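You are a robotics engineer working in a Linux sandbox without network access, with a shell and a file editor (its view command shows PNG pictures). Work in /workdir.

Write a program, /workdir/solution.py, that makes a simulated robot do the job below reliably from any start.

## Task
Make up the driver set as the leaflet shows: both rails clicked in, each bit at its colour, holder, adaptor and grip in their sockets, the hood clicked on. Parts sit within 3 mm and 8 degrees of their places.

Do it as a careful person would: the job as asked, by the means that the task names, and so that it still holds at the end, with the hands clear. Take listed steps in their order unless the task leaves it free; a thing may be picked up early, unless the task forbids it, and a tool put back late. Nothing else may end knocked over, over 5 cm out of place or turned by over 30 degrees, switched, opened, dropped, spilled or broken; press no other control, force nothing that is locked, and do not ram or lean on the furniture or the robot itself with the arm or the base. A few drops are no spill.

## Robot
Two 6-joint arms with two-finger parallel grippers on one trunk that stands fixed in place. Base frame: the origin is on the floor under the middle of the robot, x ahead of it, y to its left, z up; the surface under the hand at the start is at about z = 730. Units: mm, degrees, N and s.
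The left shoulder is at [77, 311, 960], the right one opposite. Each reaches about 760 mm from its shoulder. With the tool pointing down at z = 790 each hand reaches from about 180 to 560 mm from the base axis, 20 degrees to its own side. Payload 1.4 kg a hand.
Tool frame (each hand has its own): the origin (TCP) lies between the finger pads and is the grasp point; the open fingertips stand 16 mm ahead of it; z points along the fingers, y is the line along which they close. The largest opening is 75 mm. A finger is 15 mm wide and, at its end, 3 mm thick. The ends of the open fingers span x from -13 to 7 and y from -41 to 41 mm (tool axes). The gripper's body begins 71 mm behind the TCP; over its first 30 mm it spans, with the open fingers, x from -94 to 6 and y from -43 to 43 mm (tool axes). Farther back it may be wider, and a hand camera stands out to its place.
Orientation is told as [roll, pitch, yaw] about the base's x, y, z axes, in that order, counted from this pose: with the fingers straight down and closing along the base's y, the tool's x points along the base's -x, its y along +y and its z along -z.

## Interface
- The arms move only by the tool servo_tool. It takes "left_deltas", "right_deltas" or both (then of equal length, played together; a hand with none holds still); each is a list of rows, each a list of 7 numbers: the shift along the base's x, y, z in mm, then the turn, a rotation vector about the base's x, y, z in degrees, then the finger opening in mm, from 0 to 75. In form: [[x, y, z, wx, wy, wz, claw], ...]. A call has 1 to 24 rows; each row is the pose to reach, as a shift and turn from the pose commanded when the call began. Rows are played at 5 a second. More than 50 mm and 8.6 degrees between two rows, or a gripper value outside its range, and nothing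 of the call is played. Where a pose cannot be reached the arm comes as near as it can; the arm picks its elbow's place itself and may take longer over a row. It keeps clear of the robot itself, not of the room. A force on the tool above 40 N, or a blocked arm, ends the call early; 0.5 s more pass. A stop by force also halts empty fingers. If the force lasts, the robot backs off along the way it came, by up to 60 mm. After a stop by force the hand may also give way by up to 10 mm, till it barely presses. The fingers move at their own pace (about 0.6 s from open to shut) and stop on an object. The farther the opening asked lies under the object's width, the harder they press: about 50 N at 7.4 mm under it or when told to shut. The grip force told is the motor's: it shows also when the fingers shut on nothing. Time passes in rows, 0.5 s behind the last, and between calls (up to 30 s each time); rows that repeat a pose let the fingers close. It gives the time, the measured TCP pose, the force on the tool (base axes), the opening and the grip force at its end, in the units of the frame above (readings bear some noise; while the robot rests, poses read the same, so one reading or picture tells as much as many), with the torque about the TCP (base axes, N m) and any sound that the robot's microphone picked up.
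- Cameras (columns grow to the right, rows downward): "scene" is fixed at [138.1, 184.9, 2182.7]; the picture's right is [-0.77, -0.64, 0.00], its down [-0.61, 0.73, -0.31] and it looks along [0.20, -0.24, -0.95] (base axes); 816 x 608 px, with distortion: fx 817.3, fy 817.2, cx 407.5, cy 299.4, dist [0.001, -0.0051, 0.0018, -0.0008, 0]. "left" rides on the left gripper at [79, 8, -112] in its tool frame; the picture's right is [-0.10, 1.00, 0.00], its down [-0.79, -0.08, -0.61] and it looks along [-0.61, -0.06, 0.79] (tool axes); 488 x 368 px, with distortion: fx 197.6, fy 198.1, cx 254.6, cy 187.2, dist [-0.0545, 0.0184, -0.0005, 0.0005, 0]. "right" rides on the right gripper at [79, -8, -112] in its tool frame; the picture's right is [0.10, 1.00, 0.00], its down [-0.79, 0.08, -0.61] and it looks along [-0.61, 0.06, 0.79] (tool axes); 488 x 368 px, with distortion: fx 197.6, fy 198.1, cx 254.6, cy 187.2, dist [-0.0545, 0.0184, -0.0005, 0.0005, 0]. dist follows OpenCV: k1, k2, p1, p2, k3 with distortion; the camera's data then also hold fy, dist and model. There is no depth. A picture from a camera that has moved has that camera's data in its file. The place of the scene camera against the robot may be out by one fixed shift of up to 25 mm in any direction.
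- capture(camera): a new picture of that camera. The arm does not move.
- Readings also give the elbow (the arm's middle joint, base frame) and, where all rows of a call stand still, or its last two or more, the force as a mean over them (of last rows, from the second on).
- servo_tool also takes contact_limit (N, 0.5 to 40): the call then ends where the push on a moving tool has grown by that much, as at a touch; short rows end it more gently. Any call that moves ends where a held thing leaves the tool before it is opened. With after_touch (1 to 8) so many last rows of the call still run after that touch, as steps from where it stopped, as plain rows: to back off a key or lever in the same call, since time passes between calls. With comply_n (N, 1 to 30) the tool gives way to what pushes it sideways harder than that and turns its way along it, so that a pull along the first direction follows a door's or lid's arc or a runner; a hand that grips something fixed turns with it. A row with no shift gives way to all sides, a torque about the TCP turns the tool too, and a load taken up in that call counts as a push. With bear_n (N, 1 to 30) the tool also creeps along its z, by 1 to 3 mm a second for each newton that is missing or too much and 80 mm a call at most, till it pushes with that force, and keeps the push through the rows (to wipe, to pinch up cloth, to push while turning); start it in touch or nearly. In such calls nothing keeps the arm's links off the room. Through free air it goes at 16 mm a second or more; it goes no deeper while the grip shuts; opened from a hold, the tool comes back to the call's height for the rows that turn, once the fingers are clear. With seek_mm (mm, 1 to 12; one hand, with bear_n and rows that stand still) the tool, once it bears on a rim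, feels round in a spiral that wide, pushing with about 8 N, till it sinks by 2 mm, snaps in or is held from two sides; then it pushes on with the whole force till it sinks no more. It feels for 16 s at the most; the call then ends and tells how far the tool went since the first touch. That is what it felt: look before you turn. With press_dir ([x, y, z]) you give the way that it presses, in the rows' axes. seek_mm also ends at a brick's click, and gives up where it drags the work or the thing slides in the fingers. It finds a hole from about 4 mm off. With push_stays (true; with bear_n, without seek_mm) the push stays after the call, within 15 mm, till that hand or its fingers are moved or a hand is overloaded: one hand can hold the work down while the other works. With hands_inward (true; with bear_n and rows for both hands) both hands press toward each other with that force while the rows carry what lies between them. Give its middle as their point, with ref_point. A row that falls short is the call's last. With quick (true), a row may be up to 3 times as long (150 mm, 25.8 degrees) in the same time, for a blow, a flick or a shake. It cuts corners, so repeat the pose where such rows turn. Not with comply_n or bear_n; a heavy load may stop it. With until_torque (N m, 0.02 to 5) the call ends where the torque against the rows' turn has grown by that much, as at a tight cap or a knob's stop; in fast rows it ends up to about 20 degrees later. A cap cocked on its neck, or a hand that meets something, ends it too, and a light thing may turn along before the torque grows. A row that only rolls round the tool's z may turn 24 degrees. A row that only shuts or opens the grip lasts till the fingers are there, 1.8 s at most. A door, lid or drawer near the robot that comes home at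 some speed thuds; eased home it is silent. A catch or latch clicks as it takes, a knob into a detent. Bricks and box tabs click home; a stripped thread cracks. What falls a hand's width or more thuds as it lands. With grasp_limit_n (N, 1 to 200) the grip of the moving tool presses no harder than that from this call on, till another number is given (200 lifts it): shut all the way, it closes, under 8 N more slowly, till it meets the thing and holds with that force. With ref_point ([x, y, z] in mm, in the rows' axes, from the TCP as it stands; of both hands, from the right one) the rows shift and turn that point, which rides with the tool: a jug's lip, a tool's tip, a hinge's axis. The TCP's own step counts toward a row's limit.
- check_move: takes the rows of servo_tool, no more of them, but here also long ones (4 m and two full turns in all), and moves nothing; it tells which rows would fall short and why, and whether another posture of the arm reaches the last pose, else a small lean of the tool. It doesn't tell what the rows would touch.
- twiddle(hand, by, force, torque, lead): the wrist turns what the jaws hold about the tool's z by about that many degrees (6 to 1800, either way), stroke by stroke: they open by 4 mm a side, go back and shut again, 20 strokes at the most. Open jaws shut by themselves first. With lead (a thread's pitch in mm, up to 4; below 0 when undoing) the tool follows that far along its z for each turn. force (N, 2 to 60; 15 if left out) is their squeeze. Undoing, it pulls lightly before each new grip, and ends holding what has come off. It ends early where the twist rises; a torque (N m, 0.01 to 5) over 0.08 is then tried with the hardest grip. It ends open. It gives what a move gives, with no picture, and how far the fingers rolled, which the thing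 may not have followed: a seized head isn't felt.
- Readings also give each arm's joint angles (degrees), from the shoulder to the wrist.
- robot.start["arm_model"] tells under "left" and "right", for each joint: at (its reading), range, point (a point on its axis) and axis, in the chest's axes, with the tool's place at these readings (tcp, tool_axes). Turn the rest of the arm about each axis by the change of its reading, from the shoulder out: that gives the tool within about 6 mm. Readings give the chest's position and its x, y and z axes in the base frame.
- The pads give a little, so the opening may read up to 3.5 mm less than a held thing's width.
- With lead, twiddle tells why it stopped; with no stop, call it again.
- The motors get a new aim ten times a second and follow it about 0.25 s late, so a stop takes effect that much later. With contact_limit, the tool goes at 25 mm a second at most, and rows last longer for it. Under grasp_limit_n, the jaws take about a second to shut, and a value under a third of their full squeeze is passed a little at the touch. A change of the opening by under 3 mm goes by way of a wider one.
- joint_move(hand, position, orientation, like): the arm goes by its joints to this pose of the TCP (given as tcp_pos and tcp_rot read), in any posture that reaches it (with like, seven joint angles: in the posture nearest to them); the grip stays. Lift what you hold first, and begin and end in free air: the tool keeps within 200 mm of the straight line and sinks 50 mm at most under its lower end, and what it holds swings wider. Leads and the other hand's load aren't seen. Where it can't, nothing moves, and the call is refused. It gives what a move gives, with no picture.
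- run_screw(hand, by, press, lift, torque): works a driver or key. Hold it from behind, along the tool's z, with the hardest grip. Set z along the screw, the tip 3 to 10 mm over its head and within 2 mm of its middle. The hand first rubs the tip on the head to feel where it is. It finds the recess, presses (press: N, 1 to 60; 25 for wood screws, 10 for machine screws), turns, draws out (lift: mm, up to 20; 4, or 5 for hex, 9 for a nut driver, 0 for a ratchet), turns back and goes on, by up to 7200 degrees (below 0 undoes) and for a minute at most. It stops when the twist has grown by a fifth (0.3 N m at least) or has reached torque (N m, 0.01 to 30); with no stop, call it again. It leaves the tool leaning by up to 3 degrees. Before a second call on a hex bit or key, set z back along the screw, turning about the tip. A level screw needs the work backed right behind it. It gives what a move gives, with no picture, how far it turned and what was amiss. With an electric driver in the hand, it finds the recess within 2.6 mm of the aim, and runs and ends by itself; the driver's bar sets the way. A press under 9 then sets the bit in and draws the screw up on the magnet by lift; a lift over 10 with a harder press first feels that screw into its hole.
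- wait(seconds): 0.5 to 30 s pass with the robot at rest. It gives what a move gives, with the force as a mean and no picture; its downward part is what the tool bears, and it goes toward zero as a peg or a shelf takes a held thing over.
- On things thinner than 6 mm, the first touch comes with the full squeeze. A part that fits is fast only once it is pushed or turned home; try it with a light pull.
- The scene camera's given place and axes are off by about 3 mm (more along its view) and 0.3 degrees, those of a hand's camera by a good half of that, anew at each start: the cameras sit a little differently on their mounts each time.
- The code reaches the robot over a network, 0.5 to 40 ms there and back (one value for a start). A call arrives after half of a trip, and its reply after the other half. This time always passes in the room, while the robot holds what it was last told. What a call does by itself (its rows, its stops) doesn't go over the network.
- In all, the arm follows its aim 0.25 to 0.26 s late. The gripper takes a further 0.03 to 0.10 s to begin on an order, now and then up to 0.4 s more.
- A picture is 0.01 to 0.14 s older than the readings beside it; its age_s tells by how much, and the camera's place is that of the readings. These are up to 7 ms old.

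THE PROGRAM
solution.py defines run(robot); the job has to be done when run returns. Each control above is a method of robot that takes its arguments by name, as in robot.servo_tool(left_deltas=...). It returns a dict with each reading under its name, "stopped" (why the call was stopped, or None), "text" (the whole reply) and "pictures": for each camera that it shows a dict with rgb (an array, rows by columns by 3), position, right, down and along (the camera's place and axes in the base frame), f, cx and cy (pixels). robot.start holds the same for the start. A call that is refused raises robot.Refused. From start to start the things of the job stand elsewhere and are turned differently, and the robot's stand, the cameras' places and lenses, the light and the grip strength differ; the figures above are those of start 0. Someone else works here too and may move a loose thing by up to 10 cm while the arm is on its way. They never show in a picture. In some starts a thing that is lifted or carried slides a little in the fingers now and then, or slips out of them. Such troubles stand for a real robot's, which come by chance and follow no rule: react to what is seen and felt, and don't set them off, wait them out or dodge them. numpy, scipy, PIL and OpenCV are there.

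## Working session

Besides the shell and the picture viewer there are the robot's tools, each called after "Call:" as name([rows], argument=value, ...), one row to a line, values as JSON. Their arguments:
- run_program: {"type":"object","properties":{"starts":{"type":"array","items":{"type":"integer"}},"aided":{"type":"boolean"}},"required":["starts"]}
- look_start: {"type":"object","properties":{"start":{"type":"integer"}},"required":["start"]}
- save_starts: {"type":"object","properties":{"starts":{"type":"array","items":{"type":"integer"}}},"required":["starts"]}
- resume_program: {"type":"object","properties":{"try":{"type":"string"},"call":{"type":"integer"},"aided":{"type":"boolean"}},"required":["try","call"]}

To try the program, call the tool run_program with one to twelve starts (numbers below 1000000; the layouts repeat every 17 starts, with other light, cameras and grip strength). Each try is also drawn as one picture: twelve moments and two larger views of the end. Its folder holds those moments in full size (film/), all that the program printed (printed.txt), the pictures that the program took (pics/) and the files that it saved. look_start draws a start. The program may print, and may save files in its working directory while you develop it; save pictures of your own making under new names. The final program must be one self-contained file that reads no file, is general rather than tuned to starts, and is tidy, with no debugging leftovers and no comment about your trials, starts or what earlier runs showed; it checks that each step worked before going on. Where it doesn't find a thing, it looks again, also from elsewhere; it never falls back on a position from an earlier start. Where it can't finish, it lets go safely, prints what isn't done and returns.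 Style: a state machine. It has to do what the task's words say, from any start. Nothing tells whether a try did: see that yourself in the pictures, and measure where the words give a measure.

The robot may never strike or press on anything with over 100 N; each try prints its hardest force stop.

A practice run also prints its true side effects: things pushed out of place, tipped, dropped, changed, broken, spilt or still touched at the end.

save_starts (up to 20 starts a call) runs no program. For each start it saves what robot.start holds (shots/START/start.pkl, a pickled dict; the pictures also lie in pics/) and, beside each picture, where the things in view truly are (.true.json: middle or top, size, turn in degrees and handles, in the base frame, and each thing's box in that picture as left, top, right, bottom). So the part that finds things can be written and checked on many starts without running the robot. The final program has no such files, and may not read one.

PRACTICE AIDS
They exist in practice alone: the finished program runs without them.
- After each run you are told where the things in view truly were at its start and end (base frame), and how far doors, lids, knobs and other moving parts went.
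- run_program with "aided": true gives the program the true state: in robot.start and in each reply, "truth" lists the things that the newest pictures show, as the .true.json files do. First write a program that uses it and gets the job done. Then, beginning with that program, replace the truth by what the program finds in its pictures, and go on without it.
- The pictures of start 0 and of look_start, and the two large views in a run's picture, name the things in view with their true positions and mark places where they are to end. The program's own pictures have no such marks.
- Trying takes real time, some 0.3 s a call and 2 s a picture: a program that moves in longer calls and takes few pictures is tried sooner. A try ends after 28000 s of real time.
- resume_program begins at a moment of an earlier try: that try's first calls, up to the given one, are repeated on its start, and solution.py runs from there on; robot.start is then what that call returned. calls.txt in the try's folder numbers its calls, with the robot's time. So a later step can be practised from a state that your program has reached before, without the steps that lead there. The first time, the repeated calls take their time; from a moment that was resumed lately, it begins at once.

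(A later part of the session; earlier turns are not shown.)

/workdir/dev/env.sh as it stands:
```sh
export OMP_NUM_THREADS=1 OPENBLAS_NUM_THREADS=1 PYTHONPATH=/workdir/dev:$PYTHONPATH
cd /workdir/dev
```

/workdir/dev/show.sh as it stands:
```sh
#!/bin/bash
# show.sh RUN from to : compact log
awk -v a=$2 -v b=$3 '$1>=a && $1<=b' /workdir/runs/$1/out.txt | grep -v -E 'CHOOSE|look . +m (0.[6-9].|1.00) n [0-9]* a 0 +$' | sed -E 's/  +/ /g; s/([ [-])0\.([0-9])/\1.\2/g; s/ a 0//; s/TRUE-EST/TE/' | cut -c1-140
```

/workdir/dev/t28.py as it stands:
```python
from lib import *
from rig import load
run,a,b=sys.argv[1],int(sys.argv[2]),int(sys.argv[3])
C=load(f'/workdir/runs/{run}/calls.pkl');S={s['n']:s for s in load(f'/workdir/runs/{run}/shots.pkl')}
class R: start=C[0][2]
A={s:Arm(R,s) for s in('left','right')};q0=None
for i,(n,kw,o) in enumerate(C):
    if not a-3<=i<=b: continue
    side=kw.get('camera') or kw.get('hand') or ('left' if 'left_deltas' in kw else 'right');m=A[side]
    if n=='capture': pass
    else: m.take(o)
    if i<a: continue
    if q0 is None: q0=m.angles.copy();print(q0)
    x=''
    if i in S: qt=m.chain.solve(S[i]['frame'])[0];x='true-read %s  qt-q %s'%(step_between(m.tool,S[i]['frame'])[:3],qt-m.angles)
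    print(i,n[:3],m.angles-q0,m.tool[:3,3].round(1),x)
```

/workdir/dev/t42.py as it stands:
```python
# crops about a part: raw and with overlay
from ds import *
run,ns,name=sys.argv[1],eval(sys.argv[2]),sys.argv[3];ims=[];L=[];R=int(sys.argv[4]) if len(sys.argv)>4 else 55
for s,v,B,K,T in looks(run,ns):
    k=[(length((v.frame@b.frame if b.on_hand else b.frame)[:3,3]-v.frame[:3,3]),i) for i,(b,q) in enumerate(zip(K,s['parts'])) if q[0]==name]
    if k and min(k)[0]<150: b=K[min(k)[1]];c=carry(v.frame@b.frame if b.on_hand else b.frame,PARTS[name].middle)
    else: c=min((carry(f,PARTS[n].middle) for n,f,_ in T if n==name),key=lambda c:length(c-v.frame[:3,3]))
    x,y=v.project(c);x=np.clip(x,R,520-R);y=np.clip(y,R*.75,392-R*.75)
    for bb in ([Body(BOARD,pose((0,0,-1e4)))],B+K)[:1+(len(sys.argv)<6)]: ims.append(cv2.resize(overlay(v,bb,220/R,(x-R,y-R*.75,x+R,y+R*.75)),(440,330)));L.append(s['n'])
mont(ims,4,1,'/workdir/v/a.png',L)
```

```bash
. /workdir/dev/env.sh; awk '$1>=23 && $1<=55' ../runs/021_start14/out.txt | grep -E 'look|trimmed'; python3 t28.py 021_start14 28 55 | cut -c1-150; python3 ds.py 021_start14 '[26,29,31,40,49,67]' 1.25 3
```

```text
23   look r  m 0.84 n 359 a 0  
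26   look r  m 0.70 n 164 a 0  
29   look r  m 0.77 n 199 a 0  
31   look r  m 0.78 n 18 a 0  
39   trimmed [-0.93 -0.58 1.01 -0.09 0.55 0.17]
40   look r  m 0.58 n 13 a 3  
48   trimmed [0.87 0.31 -0.26 -0.30 1.12 0.27]
49   look r  m 0.70 n 13 a 0  
52   trimmed [0.41 0.13 -0.13 -0.28 1.6 0.36]
[ 15.84  65.23  45.59  23.79  75.18 -72.18]
28 ser [0. 0. 0. 0. 0. 0.] [ 709.  -113.9  857.5] 
29 cap [0. 0. 0. 0. 0. 0.] [ 709.  -113.9  857.5] true-read [ 3.69 -7.3   6.8 ]  qt-q [-1.52 -3.08  6.87 -7.33 -3.27  0.47]
30 ser [ -0.84  16.73 -11.2   -6.12  -1.08  -0.52] [ 729.9 -115.4  761.9] 
31 cap [ -0.84  16.73 -11.2   -6.12  -1.08  -0.52] [ 729.9 -115.4  761.9] true-read [ 3.38 -8.63 12.26]  qt-q [-1.46 -4.84  9.72 -8.49 -2.83  0.24]
32 ser [ -0.86  18.26 -12.35  -8.13  -0.36   0.16] [ 735.5 -116.2  757.6] 
33 ser [ -0.89  17.47 -10.5   -9.39  -0.67   0.45] [ 734.3 -115.8  757.3] 
34 ser [ -0.91  17.05  -8.64 -11.91  -0.71   0.58] [ 735.6 -115.6  756.2] 
35 ser [ -0.92  16.9   -8.12 -12.4   -0.79   0.56] [ 735.4 -115.5  755.7] 
36 ser [ -0.91  16.83  -7.53 -13.23  -0.8    0.08] [ 735.9 -115.4  755. ] 
37 ser [ -0.91  17.79  -7.45 -12.94  -0.78   0.58] [ 731.  -116.6  741.9] 
38 ser [ -0.93  18.36  -8.8  -11.98  -0.78   0.59] [ 731.8 -116.6  742.1] 
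39 ser [ -0.87  18.82 -10.43 -10.02  -0.79   0.59] [ 730.9 -116.1  742.6] 
40 cap [ -0.87  18.82 -10.43 -10.02  -0.79   0.59] [ 730.9 -116.1  742.6] true-read [ 1.47 -8.49 11.67]  qt-q [-1.5  -4.89  9.76 -7.88 -3.26 -0.57]
41 ser [ -0.93  18.4   -9.33 -12.92  -0.18   1.49] [ 736.6 -117.   747.9] 
42 ser [ -0.91  18.18  -8.35 -13.92  -0.17   1.54] [ 736.2 -116.9  746.4] 
43 ser [ -0.9   18.06  -8.11 -14.5   -0.15   1.55] [ 737.2 -116.5  747.8] 
44 ser [ -0.9   18.01  -7.68 -15.48  -0.16   1.65] [ 738.3 -116.1  748.3] 
45 ser [ -0.93  17.88  -6.92 -16.71  -0.17   1.86] [ 739.1 -116.2  748. ] 
46 ser [ -0.92  17.72  -6.63 -15.39  -0.2    1.86] [ 734.7 -117.2  743.7] 
47 ser [ -0.94  17.71  -6.57 -16.56  -0.2    1.85] [ 737.9 -116.6  747. ] 
48 ser [ -0.93  17.84  -6.83 -15.79  -0.2    1.86] [ 736.3 -116.9  745. ] 
49 cap [ -0.93  17.84  -6.83 -15.79  -0.2    1.86] [ 736.3 -116.9  745. ] true-read [ 2.17 -8.66 12.82]  qt-q [-1.48 -4.21  8.37 -7.44 -3.1  -0.32]
50 ser [ -0.96  18.8   -7.18 -17.67   0.04   1.89] [ 739.8 -117.1  742. ] 
51 ser [ -0.95  18.6   -6.87 -17.95  -0.25   1.67] [ 739.8 -116.1  743.1] 
52 ser [ -0.95  18.49  -6.57 -18.24  -0.02   1.09] [ 740.3 -116.8  743.5] 
53 ser [ -0.98  19.08  -7.56 -17.32  -0.07   1.1 ] [ 739.7 -117.2  740.7] 
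54 ser [ -0.69  17.7   -4.2  -19.02   0.1    1.27] [ 734.6 -115.4  737.9] 
55 ser [ -0.68  17.3   -3.04 -20.13   0.21   1.59] [ 734.1 -115.7  737.5] 
```

View /workdir/v/a.png

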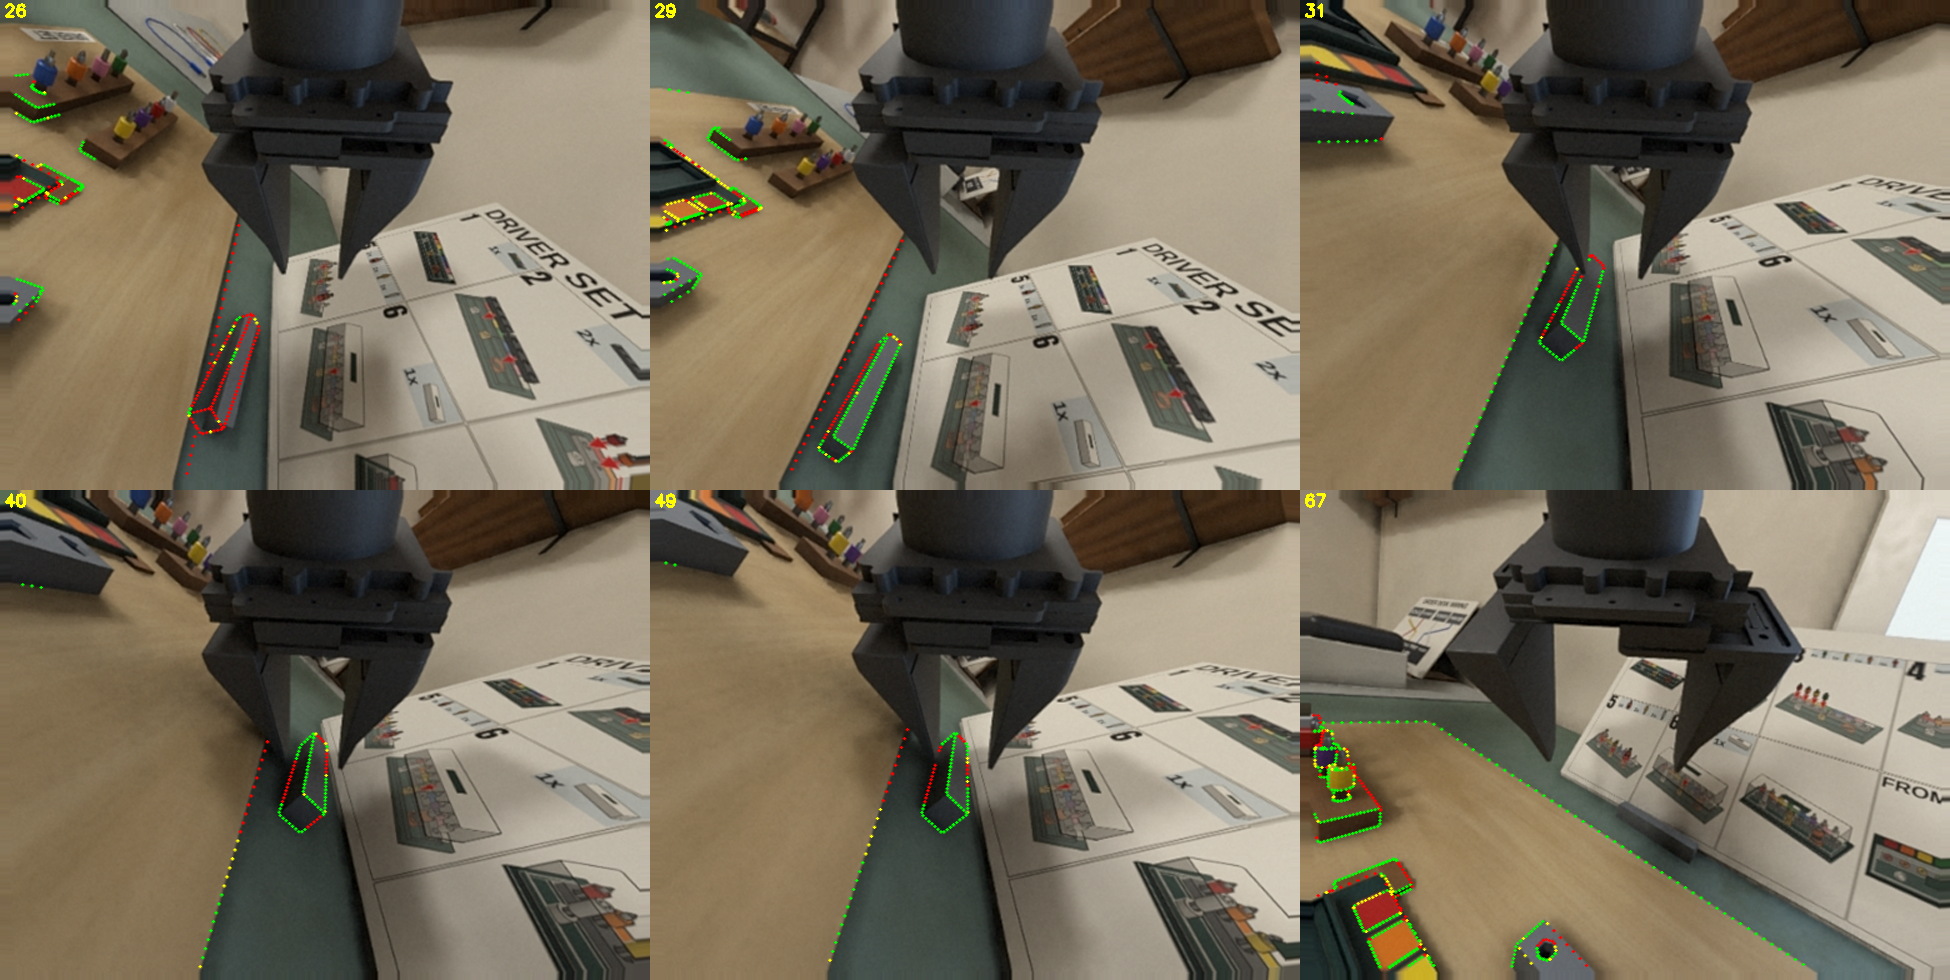

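```bash
. /workdir/dev/env.sh; ./show.sh 021_start7 25 56 | cut -c1-110; echo; ./show.sh 021_start7 84 108 | cut -c1-110;  python3 t42.py 021_start7 '[27,29,39,41,84,86,99,101]' rail 70
```

```text
25 doubt rail 116.00 .73
25 found rail [174.5 55.3 7.0] [.00 -.00 1.00] .93 .72 False False
25 APPROACH rail right
25 pick right l41 t-20 False [23.7]
27 doubt rail 116.00 .71
27 found rail [174.3 55.5 7.0] [.00 -.00 1.00] .94 .70 False False
27 GRASP rail right
29 align [2.5 -3.2 -1.6 .22 -.02 -.57] 3.07
32 trimmed [-.68 -.23 .36 -.05 .14 .27]
33 align [-.04 -1.5 .55 -.18 .57 2.7] 1.23
34 trimmed [-.36 -.41 .32 -.04 .13 .49]
37 shut 14.90 [-11.7 -.00 47.2]
39 look r m .80 n 420 held .16 TE [.67 4.1 1.00] tilt 20/21
39 slid rail [-5.3 .05 -5.8 -.09 .02 -.14] .16 .55 86.00 78.00
39 CARRY rail right
39 way 8.89 [-136.0 -20.0 -10.0] l42 t0 [88.9]
41 look r m .88 n 542 held .57 TE [-.01 4.7 -5.3] tilt 1/1
41 SET_DOWN rail right
43 look r m .76 n 439 held .54 TE [-.48 4.5 -5.6] tilt 1/1
43 align [-2.5 -1.5 -4.1 -.55 -.23 .11] 1.40
51 trimmed [-.50 -.60 -1.28 -.55 .32 -.13]
52 LET_GO rail right
56 found rail [-132.6 -10.1 -3.0] [.00 .00 1.00] .53 .91 False False
56 APPROACH rail right
56 pick right l27 t0 True [122.2]

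84 doubt rail 120.00 .64
84 found rail [150.6 -126.4 7.0] [-.00 .00 1.00] 1.20 .64 False False
84 GRASP rail right
86 align [-.17 -1.5 -.20 -.04 -.12 -.51] 1.09
94 trimmed [.10 .10 .26 -.06 -.07 .09]
97 shut 15.20 [-12.0 .00 28.6]
99 look r m .78 n 543 held .34 TE [.35 2.7 .56] tilt 11/14
99 slid rail [-.71 -.19 -2.0 -.13 .11 -.02] .34 .67 114.00 113.00
99 CARRY rail right
99 way 8.72 [-68.0 -20.0 .00] l20 t0 [116.9]
101 look r m .92 n 620 held .66 TE [.12 1.8 -.75] tilt 3/0
101 SET_DOWN rail right
103 look r m .90 n 695 held .67 TE [-.38 2.3 -1.13] tilt 3/1
103 align [.69 1.27 -.63 -.13 -.53 .07] .48
103 trimmed [.14 .25 -.19 -.08 -.32 .01]
104 LET_GO rail right
108 found rail [-69.5 -18.9 7.0] [-.00 .00 1.00] 1.37 .66 False False
108 APPROACH rail right
108 pick right l19 t0 True [99.2]
```

View /workdir/v/a.png

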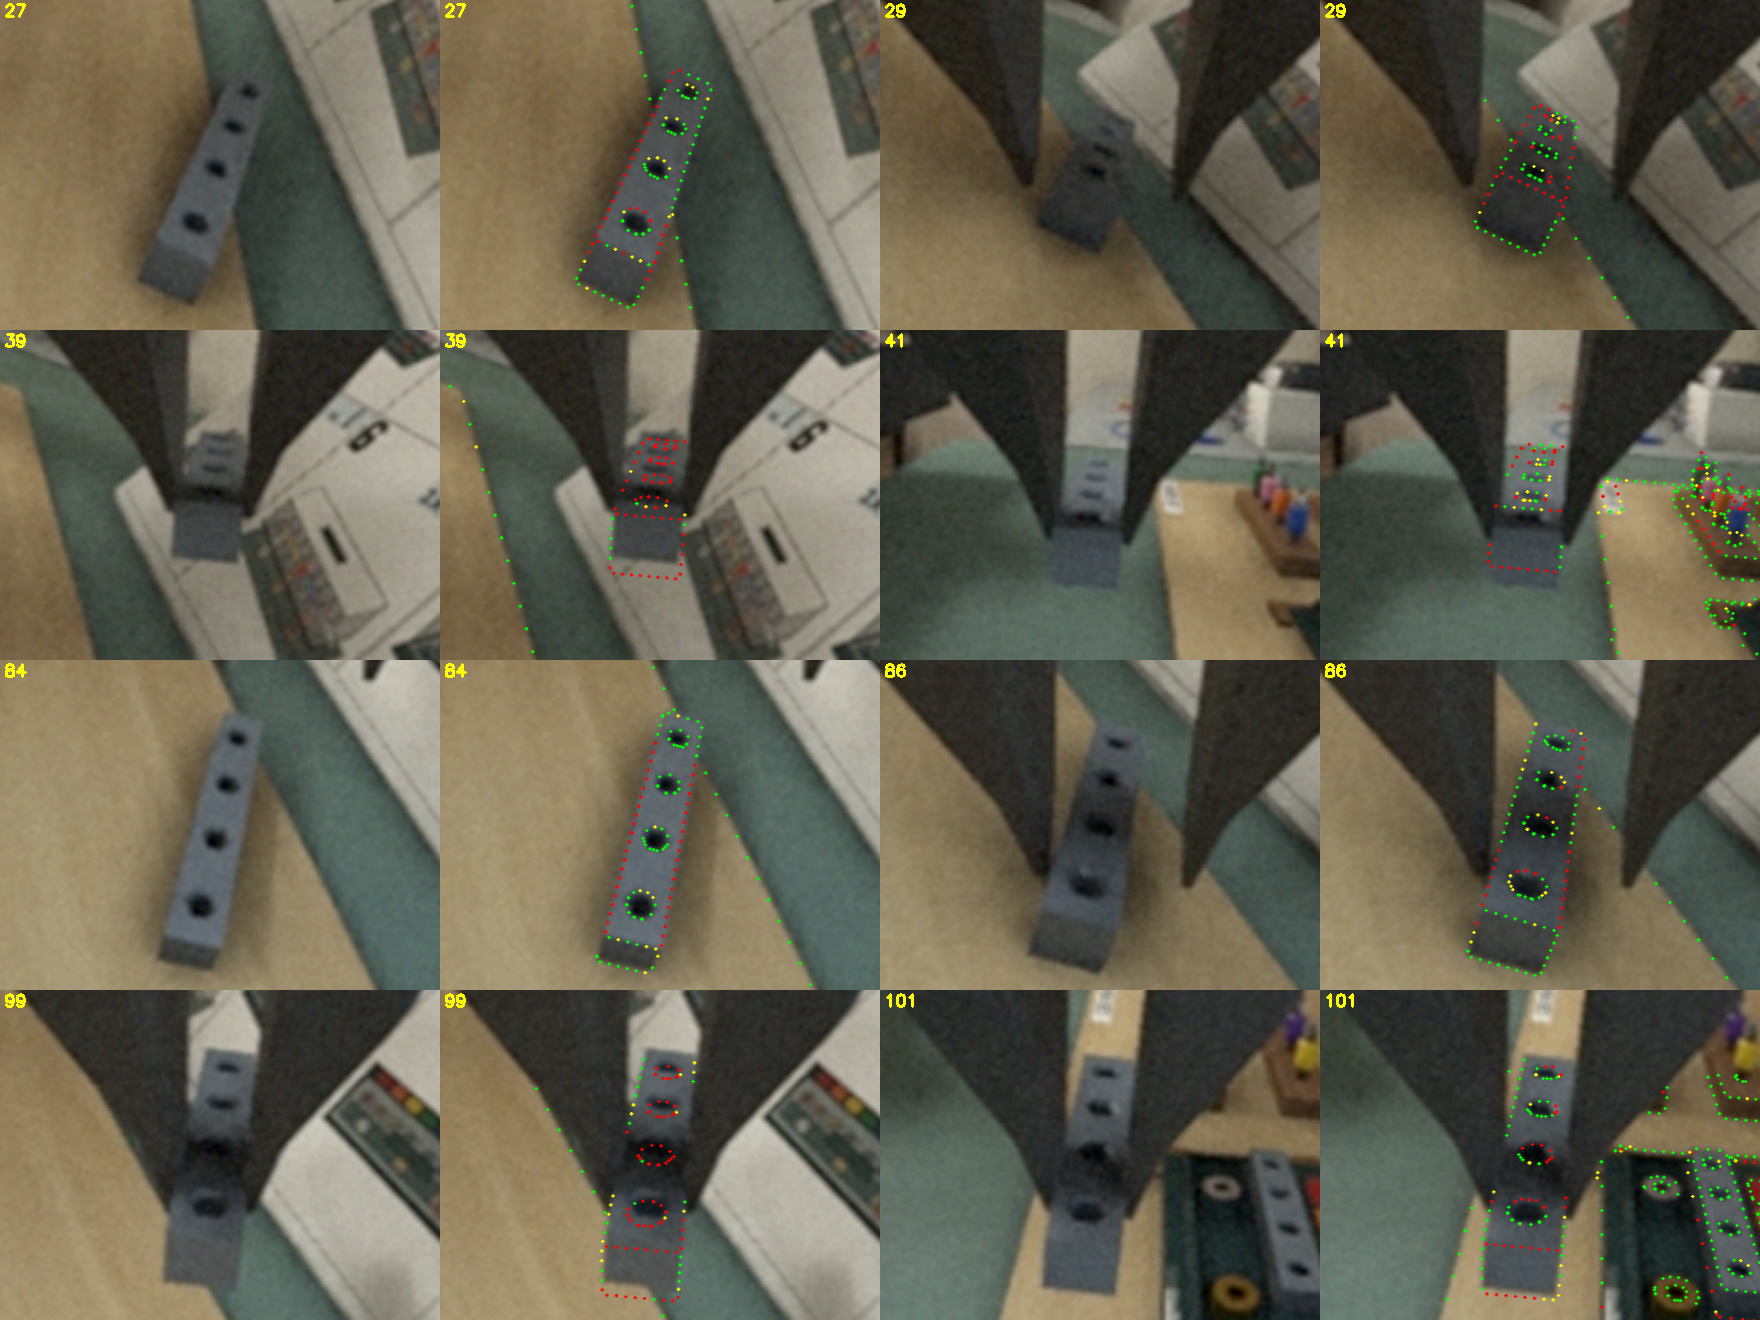

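```bash
. /workdir/dev/env.sh; ./show.sh 021_start13 478 516 | cut -c1-110; python3 ds.py 021_start13 '[486,488,490,496]' 1.8 2
```

```text
478 doubt hood 186.00 .98
478 found hood [72.6 -229.2 29.8] [.00 -.00 1.00] 1.22 .99 False False
478 GRASP hood right
480 align [-.34 .13 -1.45 -.20 .37 .00] 1.05
483 trimmed [-.21 .25 -.72 -.04 .11 -.07]
484 shut 57.70 [14.9 -.00 50.8]
486 look r m .85 n 417 held .96 TE [-.86 -1.27 -.45] tilt 1/1
486 CARRY hood right
486 way .01 seat l20 t0 [95.8]
488 look r m .80 n 431 held .91 TE [-.68 -1.8 -.44] tilt 0/1
489 LINE_UP hood right
490 look r m .76 n 456 held .46 TE [-.35 -1.10 -.34] tilt 1/0
490 slid hood [-1.25 .42 -3.4 -.18 -.01 .40] .46 .68 173.00 160.00
490 align [2.3 .70 -2.7 .20 -.16 -.24] 3.70
498 trimmed [-.46 .29 -.01 .15 .06 .24]
499 look r m .78 n 380 held .52 TE [-.55 -1.9 -3.4] tilt 0/0
499 align [-.11 .02 .67 .18 -.17 .04] .48
499 trimmed [-.41 -.11 .17 .15 -.05 .06]
500 dip -> [-.32 .44 4.5 -.34 .62 .03]
500 CLICK_IN hood right
502 look r m .77 n 467 held .54 TE [-.28 -1.18 -3.2] tilt 1/0
502 push 4.98 2 .00 -> [.46 .01 5.3 -.08 -.36 .01] [4.5 3.8 6.5] 
504 look r m .77 n 465 held .54 TE [-.32 -1.28 -3.3] tilt 1/0
504 push 2 3 .00 -> [.42 -.01 5.4 -.20 -.24 -.02] [-5.4 -2.0 5.0] 
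504 BACK_OFF hood right
506 LINE_UP hood right
507 look r m .73 n 461 held .52 TE [-.41 -1.43 -3.8] tilt 1/0
507 align [.87 .64 3.3 .16 .20 -.08] 1.01
509 trimmed [.10 -.06 -.16 -.06 .17 .11]
510 dip -> [-.58 .35 5.3 -.17 -.10 -.11]
510 CLICK_IN hood right
512 look r m .78 n 461 held .54 TE [-.26 -1.5 -4.0] tilt 1/0
512 push 5.75 2 .00 -> [.37 .07 5.1 -.21 -.29 -.04] [2.5 2.0 8.0] 
514 look r m .79 n 463 held .51 TE [-.23 -1.6 -4.1] tilt 1/0
514 push 2 3 .00 -> [.34 .10 5.2 -.20 -.30 -.03] [.40 1.8 8.2] 
514 BACK_OFF hood right
516 LINE_UP hood right
```

View /workdir/v/a.png

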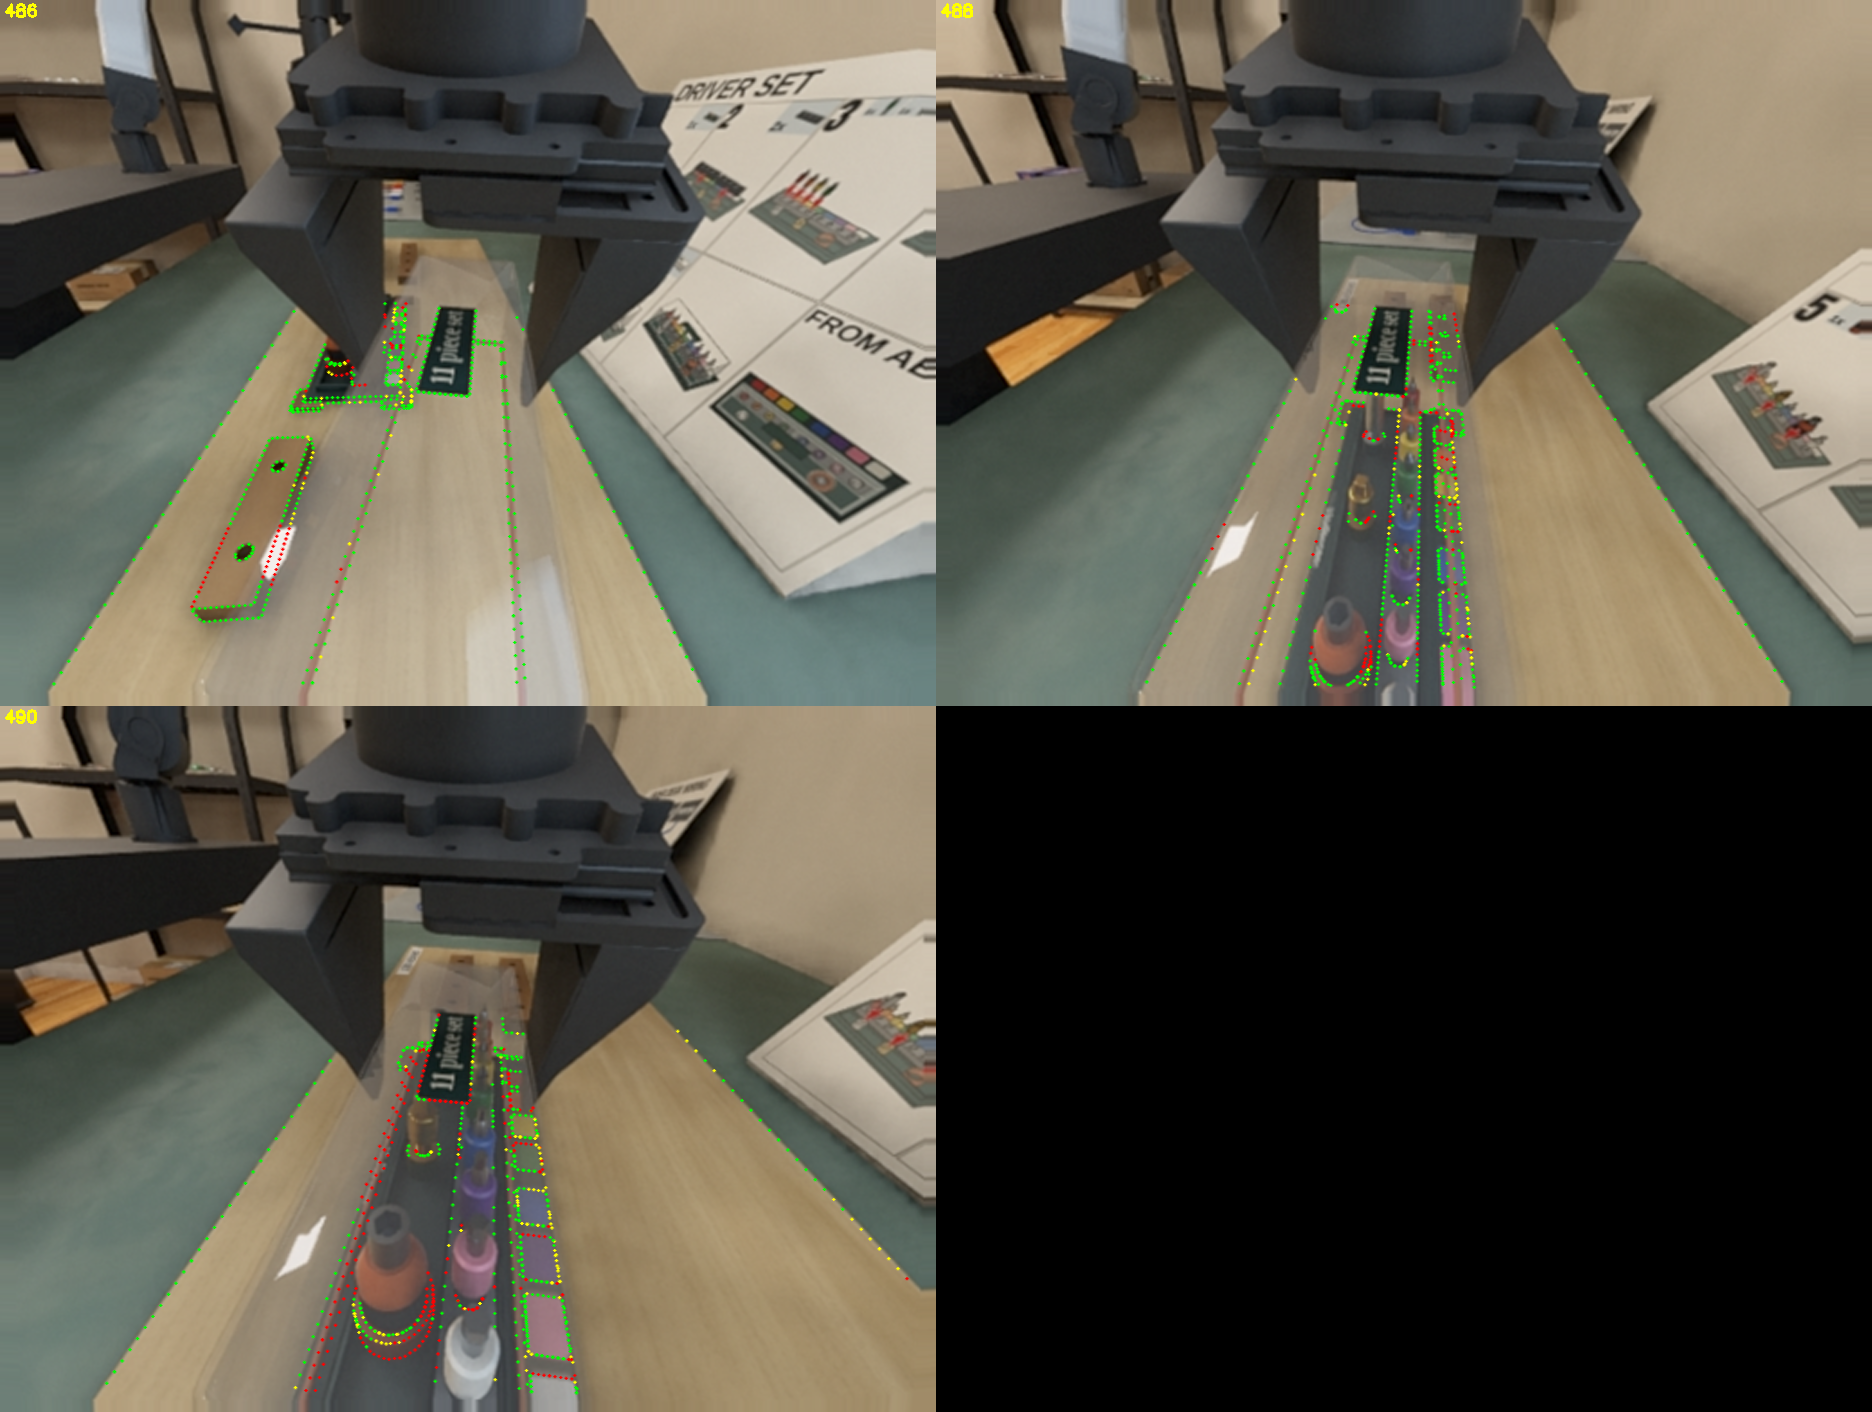

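```bash
. /workdir/dev/env.sh; for a in "7 150 212" "13 180 218" "9 203 232"; do set -- $a; ./show.sh 021_start$1 $2 $3 | grep -v -E 'trimmed|LINE_UP|SLIP_IN|CARRY' | sed -E 's/ m \.[0-9]+ n [0-9]+//; s/(\.[0-9])[0-9]/\1/g' | cut -c1-90; echo; done
```

```text
152 APPROACH red bit right
152 pick left l19 t0 True [46.6]
156 GRASP red bit left
158 align [1.0 -1.1 1.3 .2 -.0 .0] 1.4
161 shut 10.5 [11.5 .0 36.8]
163 look l held .4 TE [.4 1.3 .2] tilt 0/1
163 slid red bit [-.5 .1 -1.2 .0 -.0 -.0] .4 .7 27.9 28.2
163 way .0 seat l20 t0 [67.2]
166 look l held .5 TE [-1.6 -1.3 -1.6] tilt 1/1
168 look l held .6 TE [-.6 -2.3 -1.0] tilt 0/0
168 align [.2 -.2 -2.2 .1 .1 -.2] 1.4
171 look l held .5 TE [-.7 -2.0 -1.4] tilt 1/0
171 align [-.1 -1.1 .4 -.1 .3 .8] 1.1
177 look l held .5 TE [-.5 -2.4 -1.4] tilt 1/0
177 align [-.0 -.4 .3 .1 .3 1.0] .4
182 dip -> [.2 -.2 12.8 -.2 -.2 -1.6]
184 look l held .6 TE [-.6 -1.8 -.9] tilt 1/0
184 push 5 2 .0 -> [.5 -.8 13.1 -.3 -.3 -1.5] [-7.6 3.6 5.3] 
184 BACK_OFF red bit left
187 look l held .6 TE [-.6 -1.6 -1.0] tilt 0/0
187 align [3.0 -.6 .7 .2 .0 1.4] 2.7
191 look l held .7 TE [-.6 -2.4 -.6] tilt 0/0
191 align [-.0 .4 .1 .4 .1 -.9] .5
193 dip -> [-.1 -.3 12.8 -.2 .2 1.3]
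195 look l held .7 TE [-.4 -1.7 -.9] tilt 0/0
195 push 5 2 .0 -> [.2 -.9 13.1 -.3 -.1 1.4] [2.0 -.4 8.6] 
195 BACK_OFF red bit left
198 look l held .7 TE [.0 -1.9 -1.0] tilt 0/0
198 align [1.6 1.4 -1.1 .4 .0 -1.4] 2.4
202 look l held .6 TE [-.0 -1.8 -.8] tilt 1/1
202 align [-.8 -.7 -1.0 -.1 .8 -.0] 1.0
208 dip -> [.4 -.0 12.6 .1 -.4 -.9]
210 look l held .6 TE [-.1 -1.9 -.9] tilt 1/0
210 push 5 2 .0 -> [-.0 .5 3.1 .3 .0 -1.0] [-2.2 -.1 1.8] 
212 look l held .6 TE [-.2 -2.1 -.7] tilt 0/0
212 push 3.5 3 .0 -> [.0 .4 .9 -.0 .1 -.9] [1.2 -.1 7.8] 
212 LET_GO red bit left

181 shut 10.5 [17.7 -.0 34.3]
183 look l held .4 TE [.5 -1.0 .1] tilt 0/1
183 way 1.0 seat l29 t0 [48.8]
185 look l held .5 TE [.5 -.6 -.6] tilt 1/1
187 look l held .3 TE [.5 -1.7 -.2] tilt 0/0
187 align [-.3 -2.0 1.6 -.2 -.0 .0] 1.9
190 look l held .3 TE [.1 -2.0 -.6] tilt 0/0
190 align [.2 -.0 1.1 .2 .0 1.2] .4
191 dip -> [-.0 -.6 11.7 -.0 .1 -1.3]
193 look l held .3 TE [.4 -1.7 -.5] tilt 0/0
193 push 5 2 .0 -> [.4 .1 11.7 -.1 .0 -1.3] [.1 -.4 7.1] 
193 BACK_OFF orange bit left
196 look l held .3 TE [.6 -2.0 -.5] tilt 0/0
196 align [2.1 -2.3 3.2 -.1 -.4 1.3] 2.0
201 look l held .4 TE [.2 -1.8 -.5] tilt 1/1
201 align [.5 .0 1.1 .4 -.5 -.2] .5
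203 dip -> [1.1 -.8 13.2 -.3 .3 .2]
205 look l held .3 TE [.3 -2.0 -.2] tilt 1/1
205 push 5 2 .0 -> [1.4 -.6 12.5 -.4 .1 .3] [3.8 -1.3 9.0] 
205 BACK_OFF orange bit left
208 look l held .3 TE [.5 -1.8 -.4] tilt 1/0
208 align [.4 .3 2.3 .3 -.3 -.2] 1.0
216 dip -> [.4 -1.1 13.8 -.3 .4 .4]
218 look l held .3 TE [.3 -1.6 .0] tilt 0/0
218 push 5 2 .0 -> [-.1 .7 3.2 .1 .1 .4] [.6 -.3 2.2] 

203 look l held .5 TE [-.2 -1.8 -1.1] tilt 0/0
205 look l held .4 TE [-.6 -2.0 -.8] tilt 0/0
205 align [.5 -1.6 1.9 -.2 -.3 -.2] 1.2
208 look l held .5 TE [-.1 -1.8 -.1] tilt 0/0
208 align [-.2 -.2 -.3 .1 -.0 .4] .3
213 dip -> [.9 -.5 13.5 -.1 .2 -.0]
215 look l held .4 TE [.3 -1.7 -.4] tilt 1/1
215 push 5 2 .0 -> [.9 -.6 12.7 -.4 -.3 .0] [6.2 -1.9 7.8] 
215 BACK_OFF blue bit left
218 look l held .5 TE [-.4 -1.9 -.4] tilt 1/0
218 align [.3 -.2 .3 .3 .1 .0] .3
219 dip -> [-.6 -.7 13.3 -.2 .0 -.1]
221 look l held .4 TE [.1 -2.3 -.4] tilt 1/0
221 push 5 2 .0 -> [.0 -.0 12.7 -.2 -.0 .0] [-1.1 .2 5.5] 
221 BACK_OFF blue bit left
224 look l held .5 TE [.1 -2.3 -.6] tilt 0/0
224 align [.9 .7 2.2 .2 .0 -.0] 1.3
228 look l held .4 TE [.3 -1.8 -.5] tilt 1/1
228 align [-.0 .0 -.7 .0 .5 .5] .3
229 dip -> [-.2 -.1 12.6 .2 -.2 -.5]
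231 look l held .3 TE [.4 -1.8 -.6] tilt 0/0
231 push 5 2 .0 -> [-.0 1.4 .8 .3 -.0 -.4] [.5 -.3 2.6] 
231 LET_GO blue bit left
```

```bash
cd /workdir; ls; wc -l src/*.py; cat build.py; cat dev/limit.txt; ls dev; ls runs 2>/dev/null | tail -30
```

```text
build.py
dev
pics
runs
shots
solution.py
src
src_v016
start0
v
     1 src/05_dev.py
    94 src/10_geom.py
   104 src/20_solid.py
   116 src/25_parts.py
   298 src/30_vision.py
    99 src/32_relief.py
   180 src/34_kinds.py
   255 src/36_finder.py
    82 src/40_chain.py
   249 src/50_arm.py
   206 src/60_bench.py
   128 src/70_plan.py
    89 src/80_hands.py
   334 src/90_job.py
  2235 total
import glob,sys
text=''.join(open(f).read() for f in sorted(glob.glob('/workdir/src/*.py')))
if 'final' in sys.argv: text=''.join(l for l in text.splitlines(True) if not l.rstrip().endswith('#D'))
open('/workdir/solution.py','w').write(text);compile(text,'solution.py','exec');print(len(text.splitlines()),'lines')
dict(setbacks=6,calls=1500,real=2700)
__pycache__
arm_old.py
base0.py
bundle.py
calls.py
chain_old.py
ds.py
ed.py
env.sh
fake.py
hooks.py
kin.py
lib.py
limit.txt
mont.py
ov.py
plot.py
pmodel.py
rig.py
show.py
show.sh
t1.py
t10.py
t11.py
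t12.py
t13.py
t14.py
t15.py
t16.py
t17.py
t18.py
t19.py
t2.py
t20.py
t21.py
t22.py
t23.py
t24.py
t25.py
t26.py
t27.py
t28.py
t29.py
t3.py
t30.py
t31.py
t32.py
t33.py
t34.py
t35.py
t36.py
t37.py
t38.py
t39.py
t4.py
t40.py
t41.py
t42.py
t43.py
t5.py
t6.py
t7.py
t8.py
t9.py
top.py
x2.py
x3.py
x4.py
xarm.py
014_start0
014_start12
014_start14
014_start15
014_start16
014_start4
014_start7
014_start8
015_start0
015_start1
016_start0
016_start1
016_start9
017_start0
018_start0
019_start3
020_start0
020_start1
020_start13
020_start4
020_start8
020_start9
021_start12
021_start13
021_start14
021_start15
021_start5
021_start7
021_start8
021_start9
```

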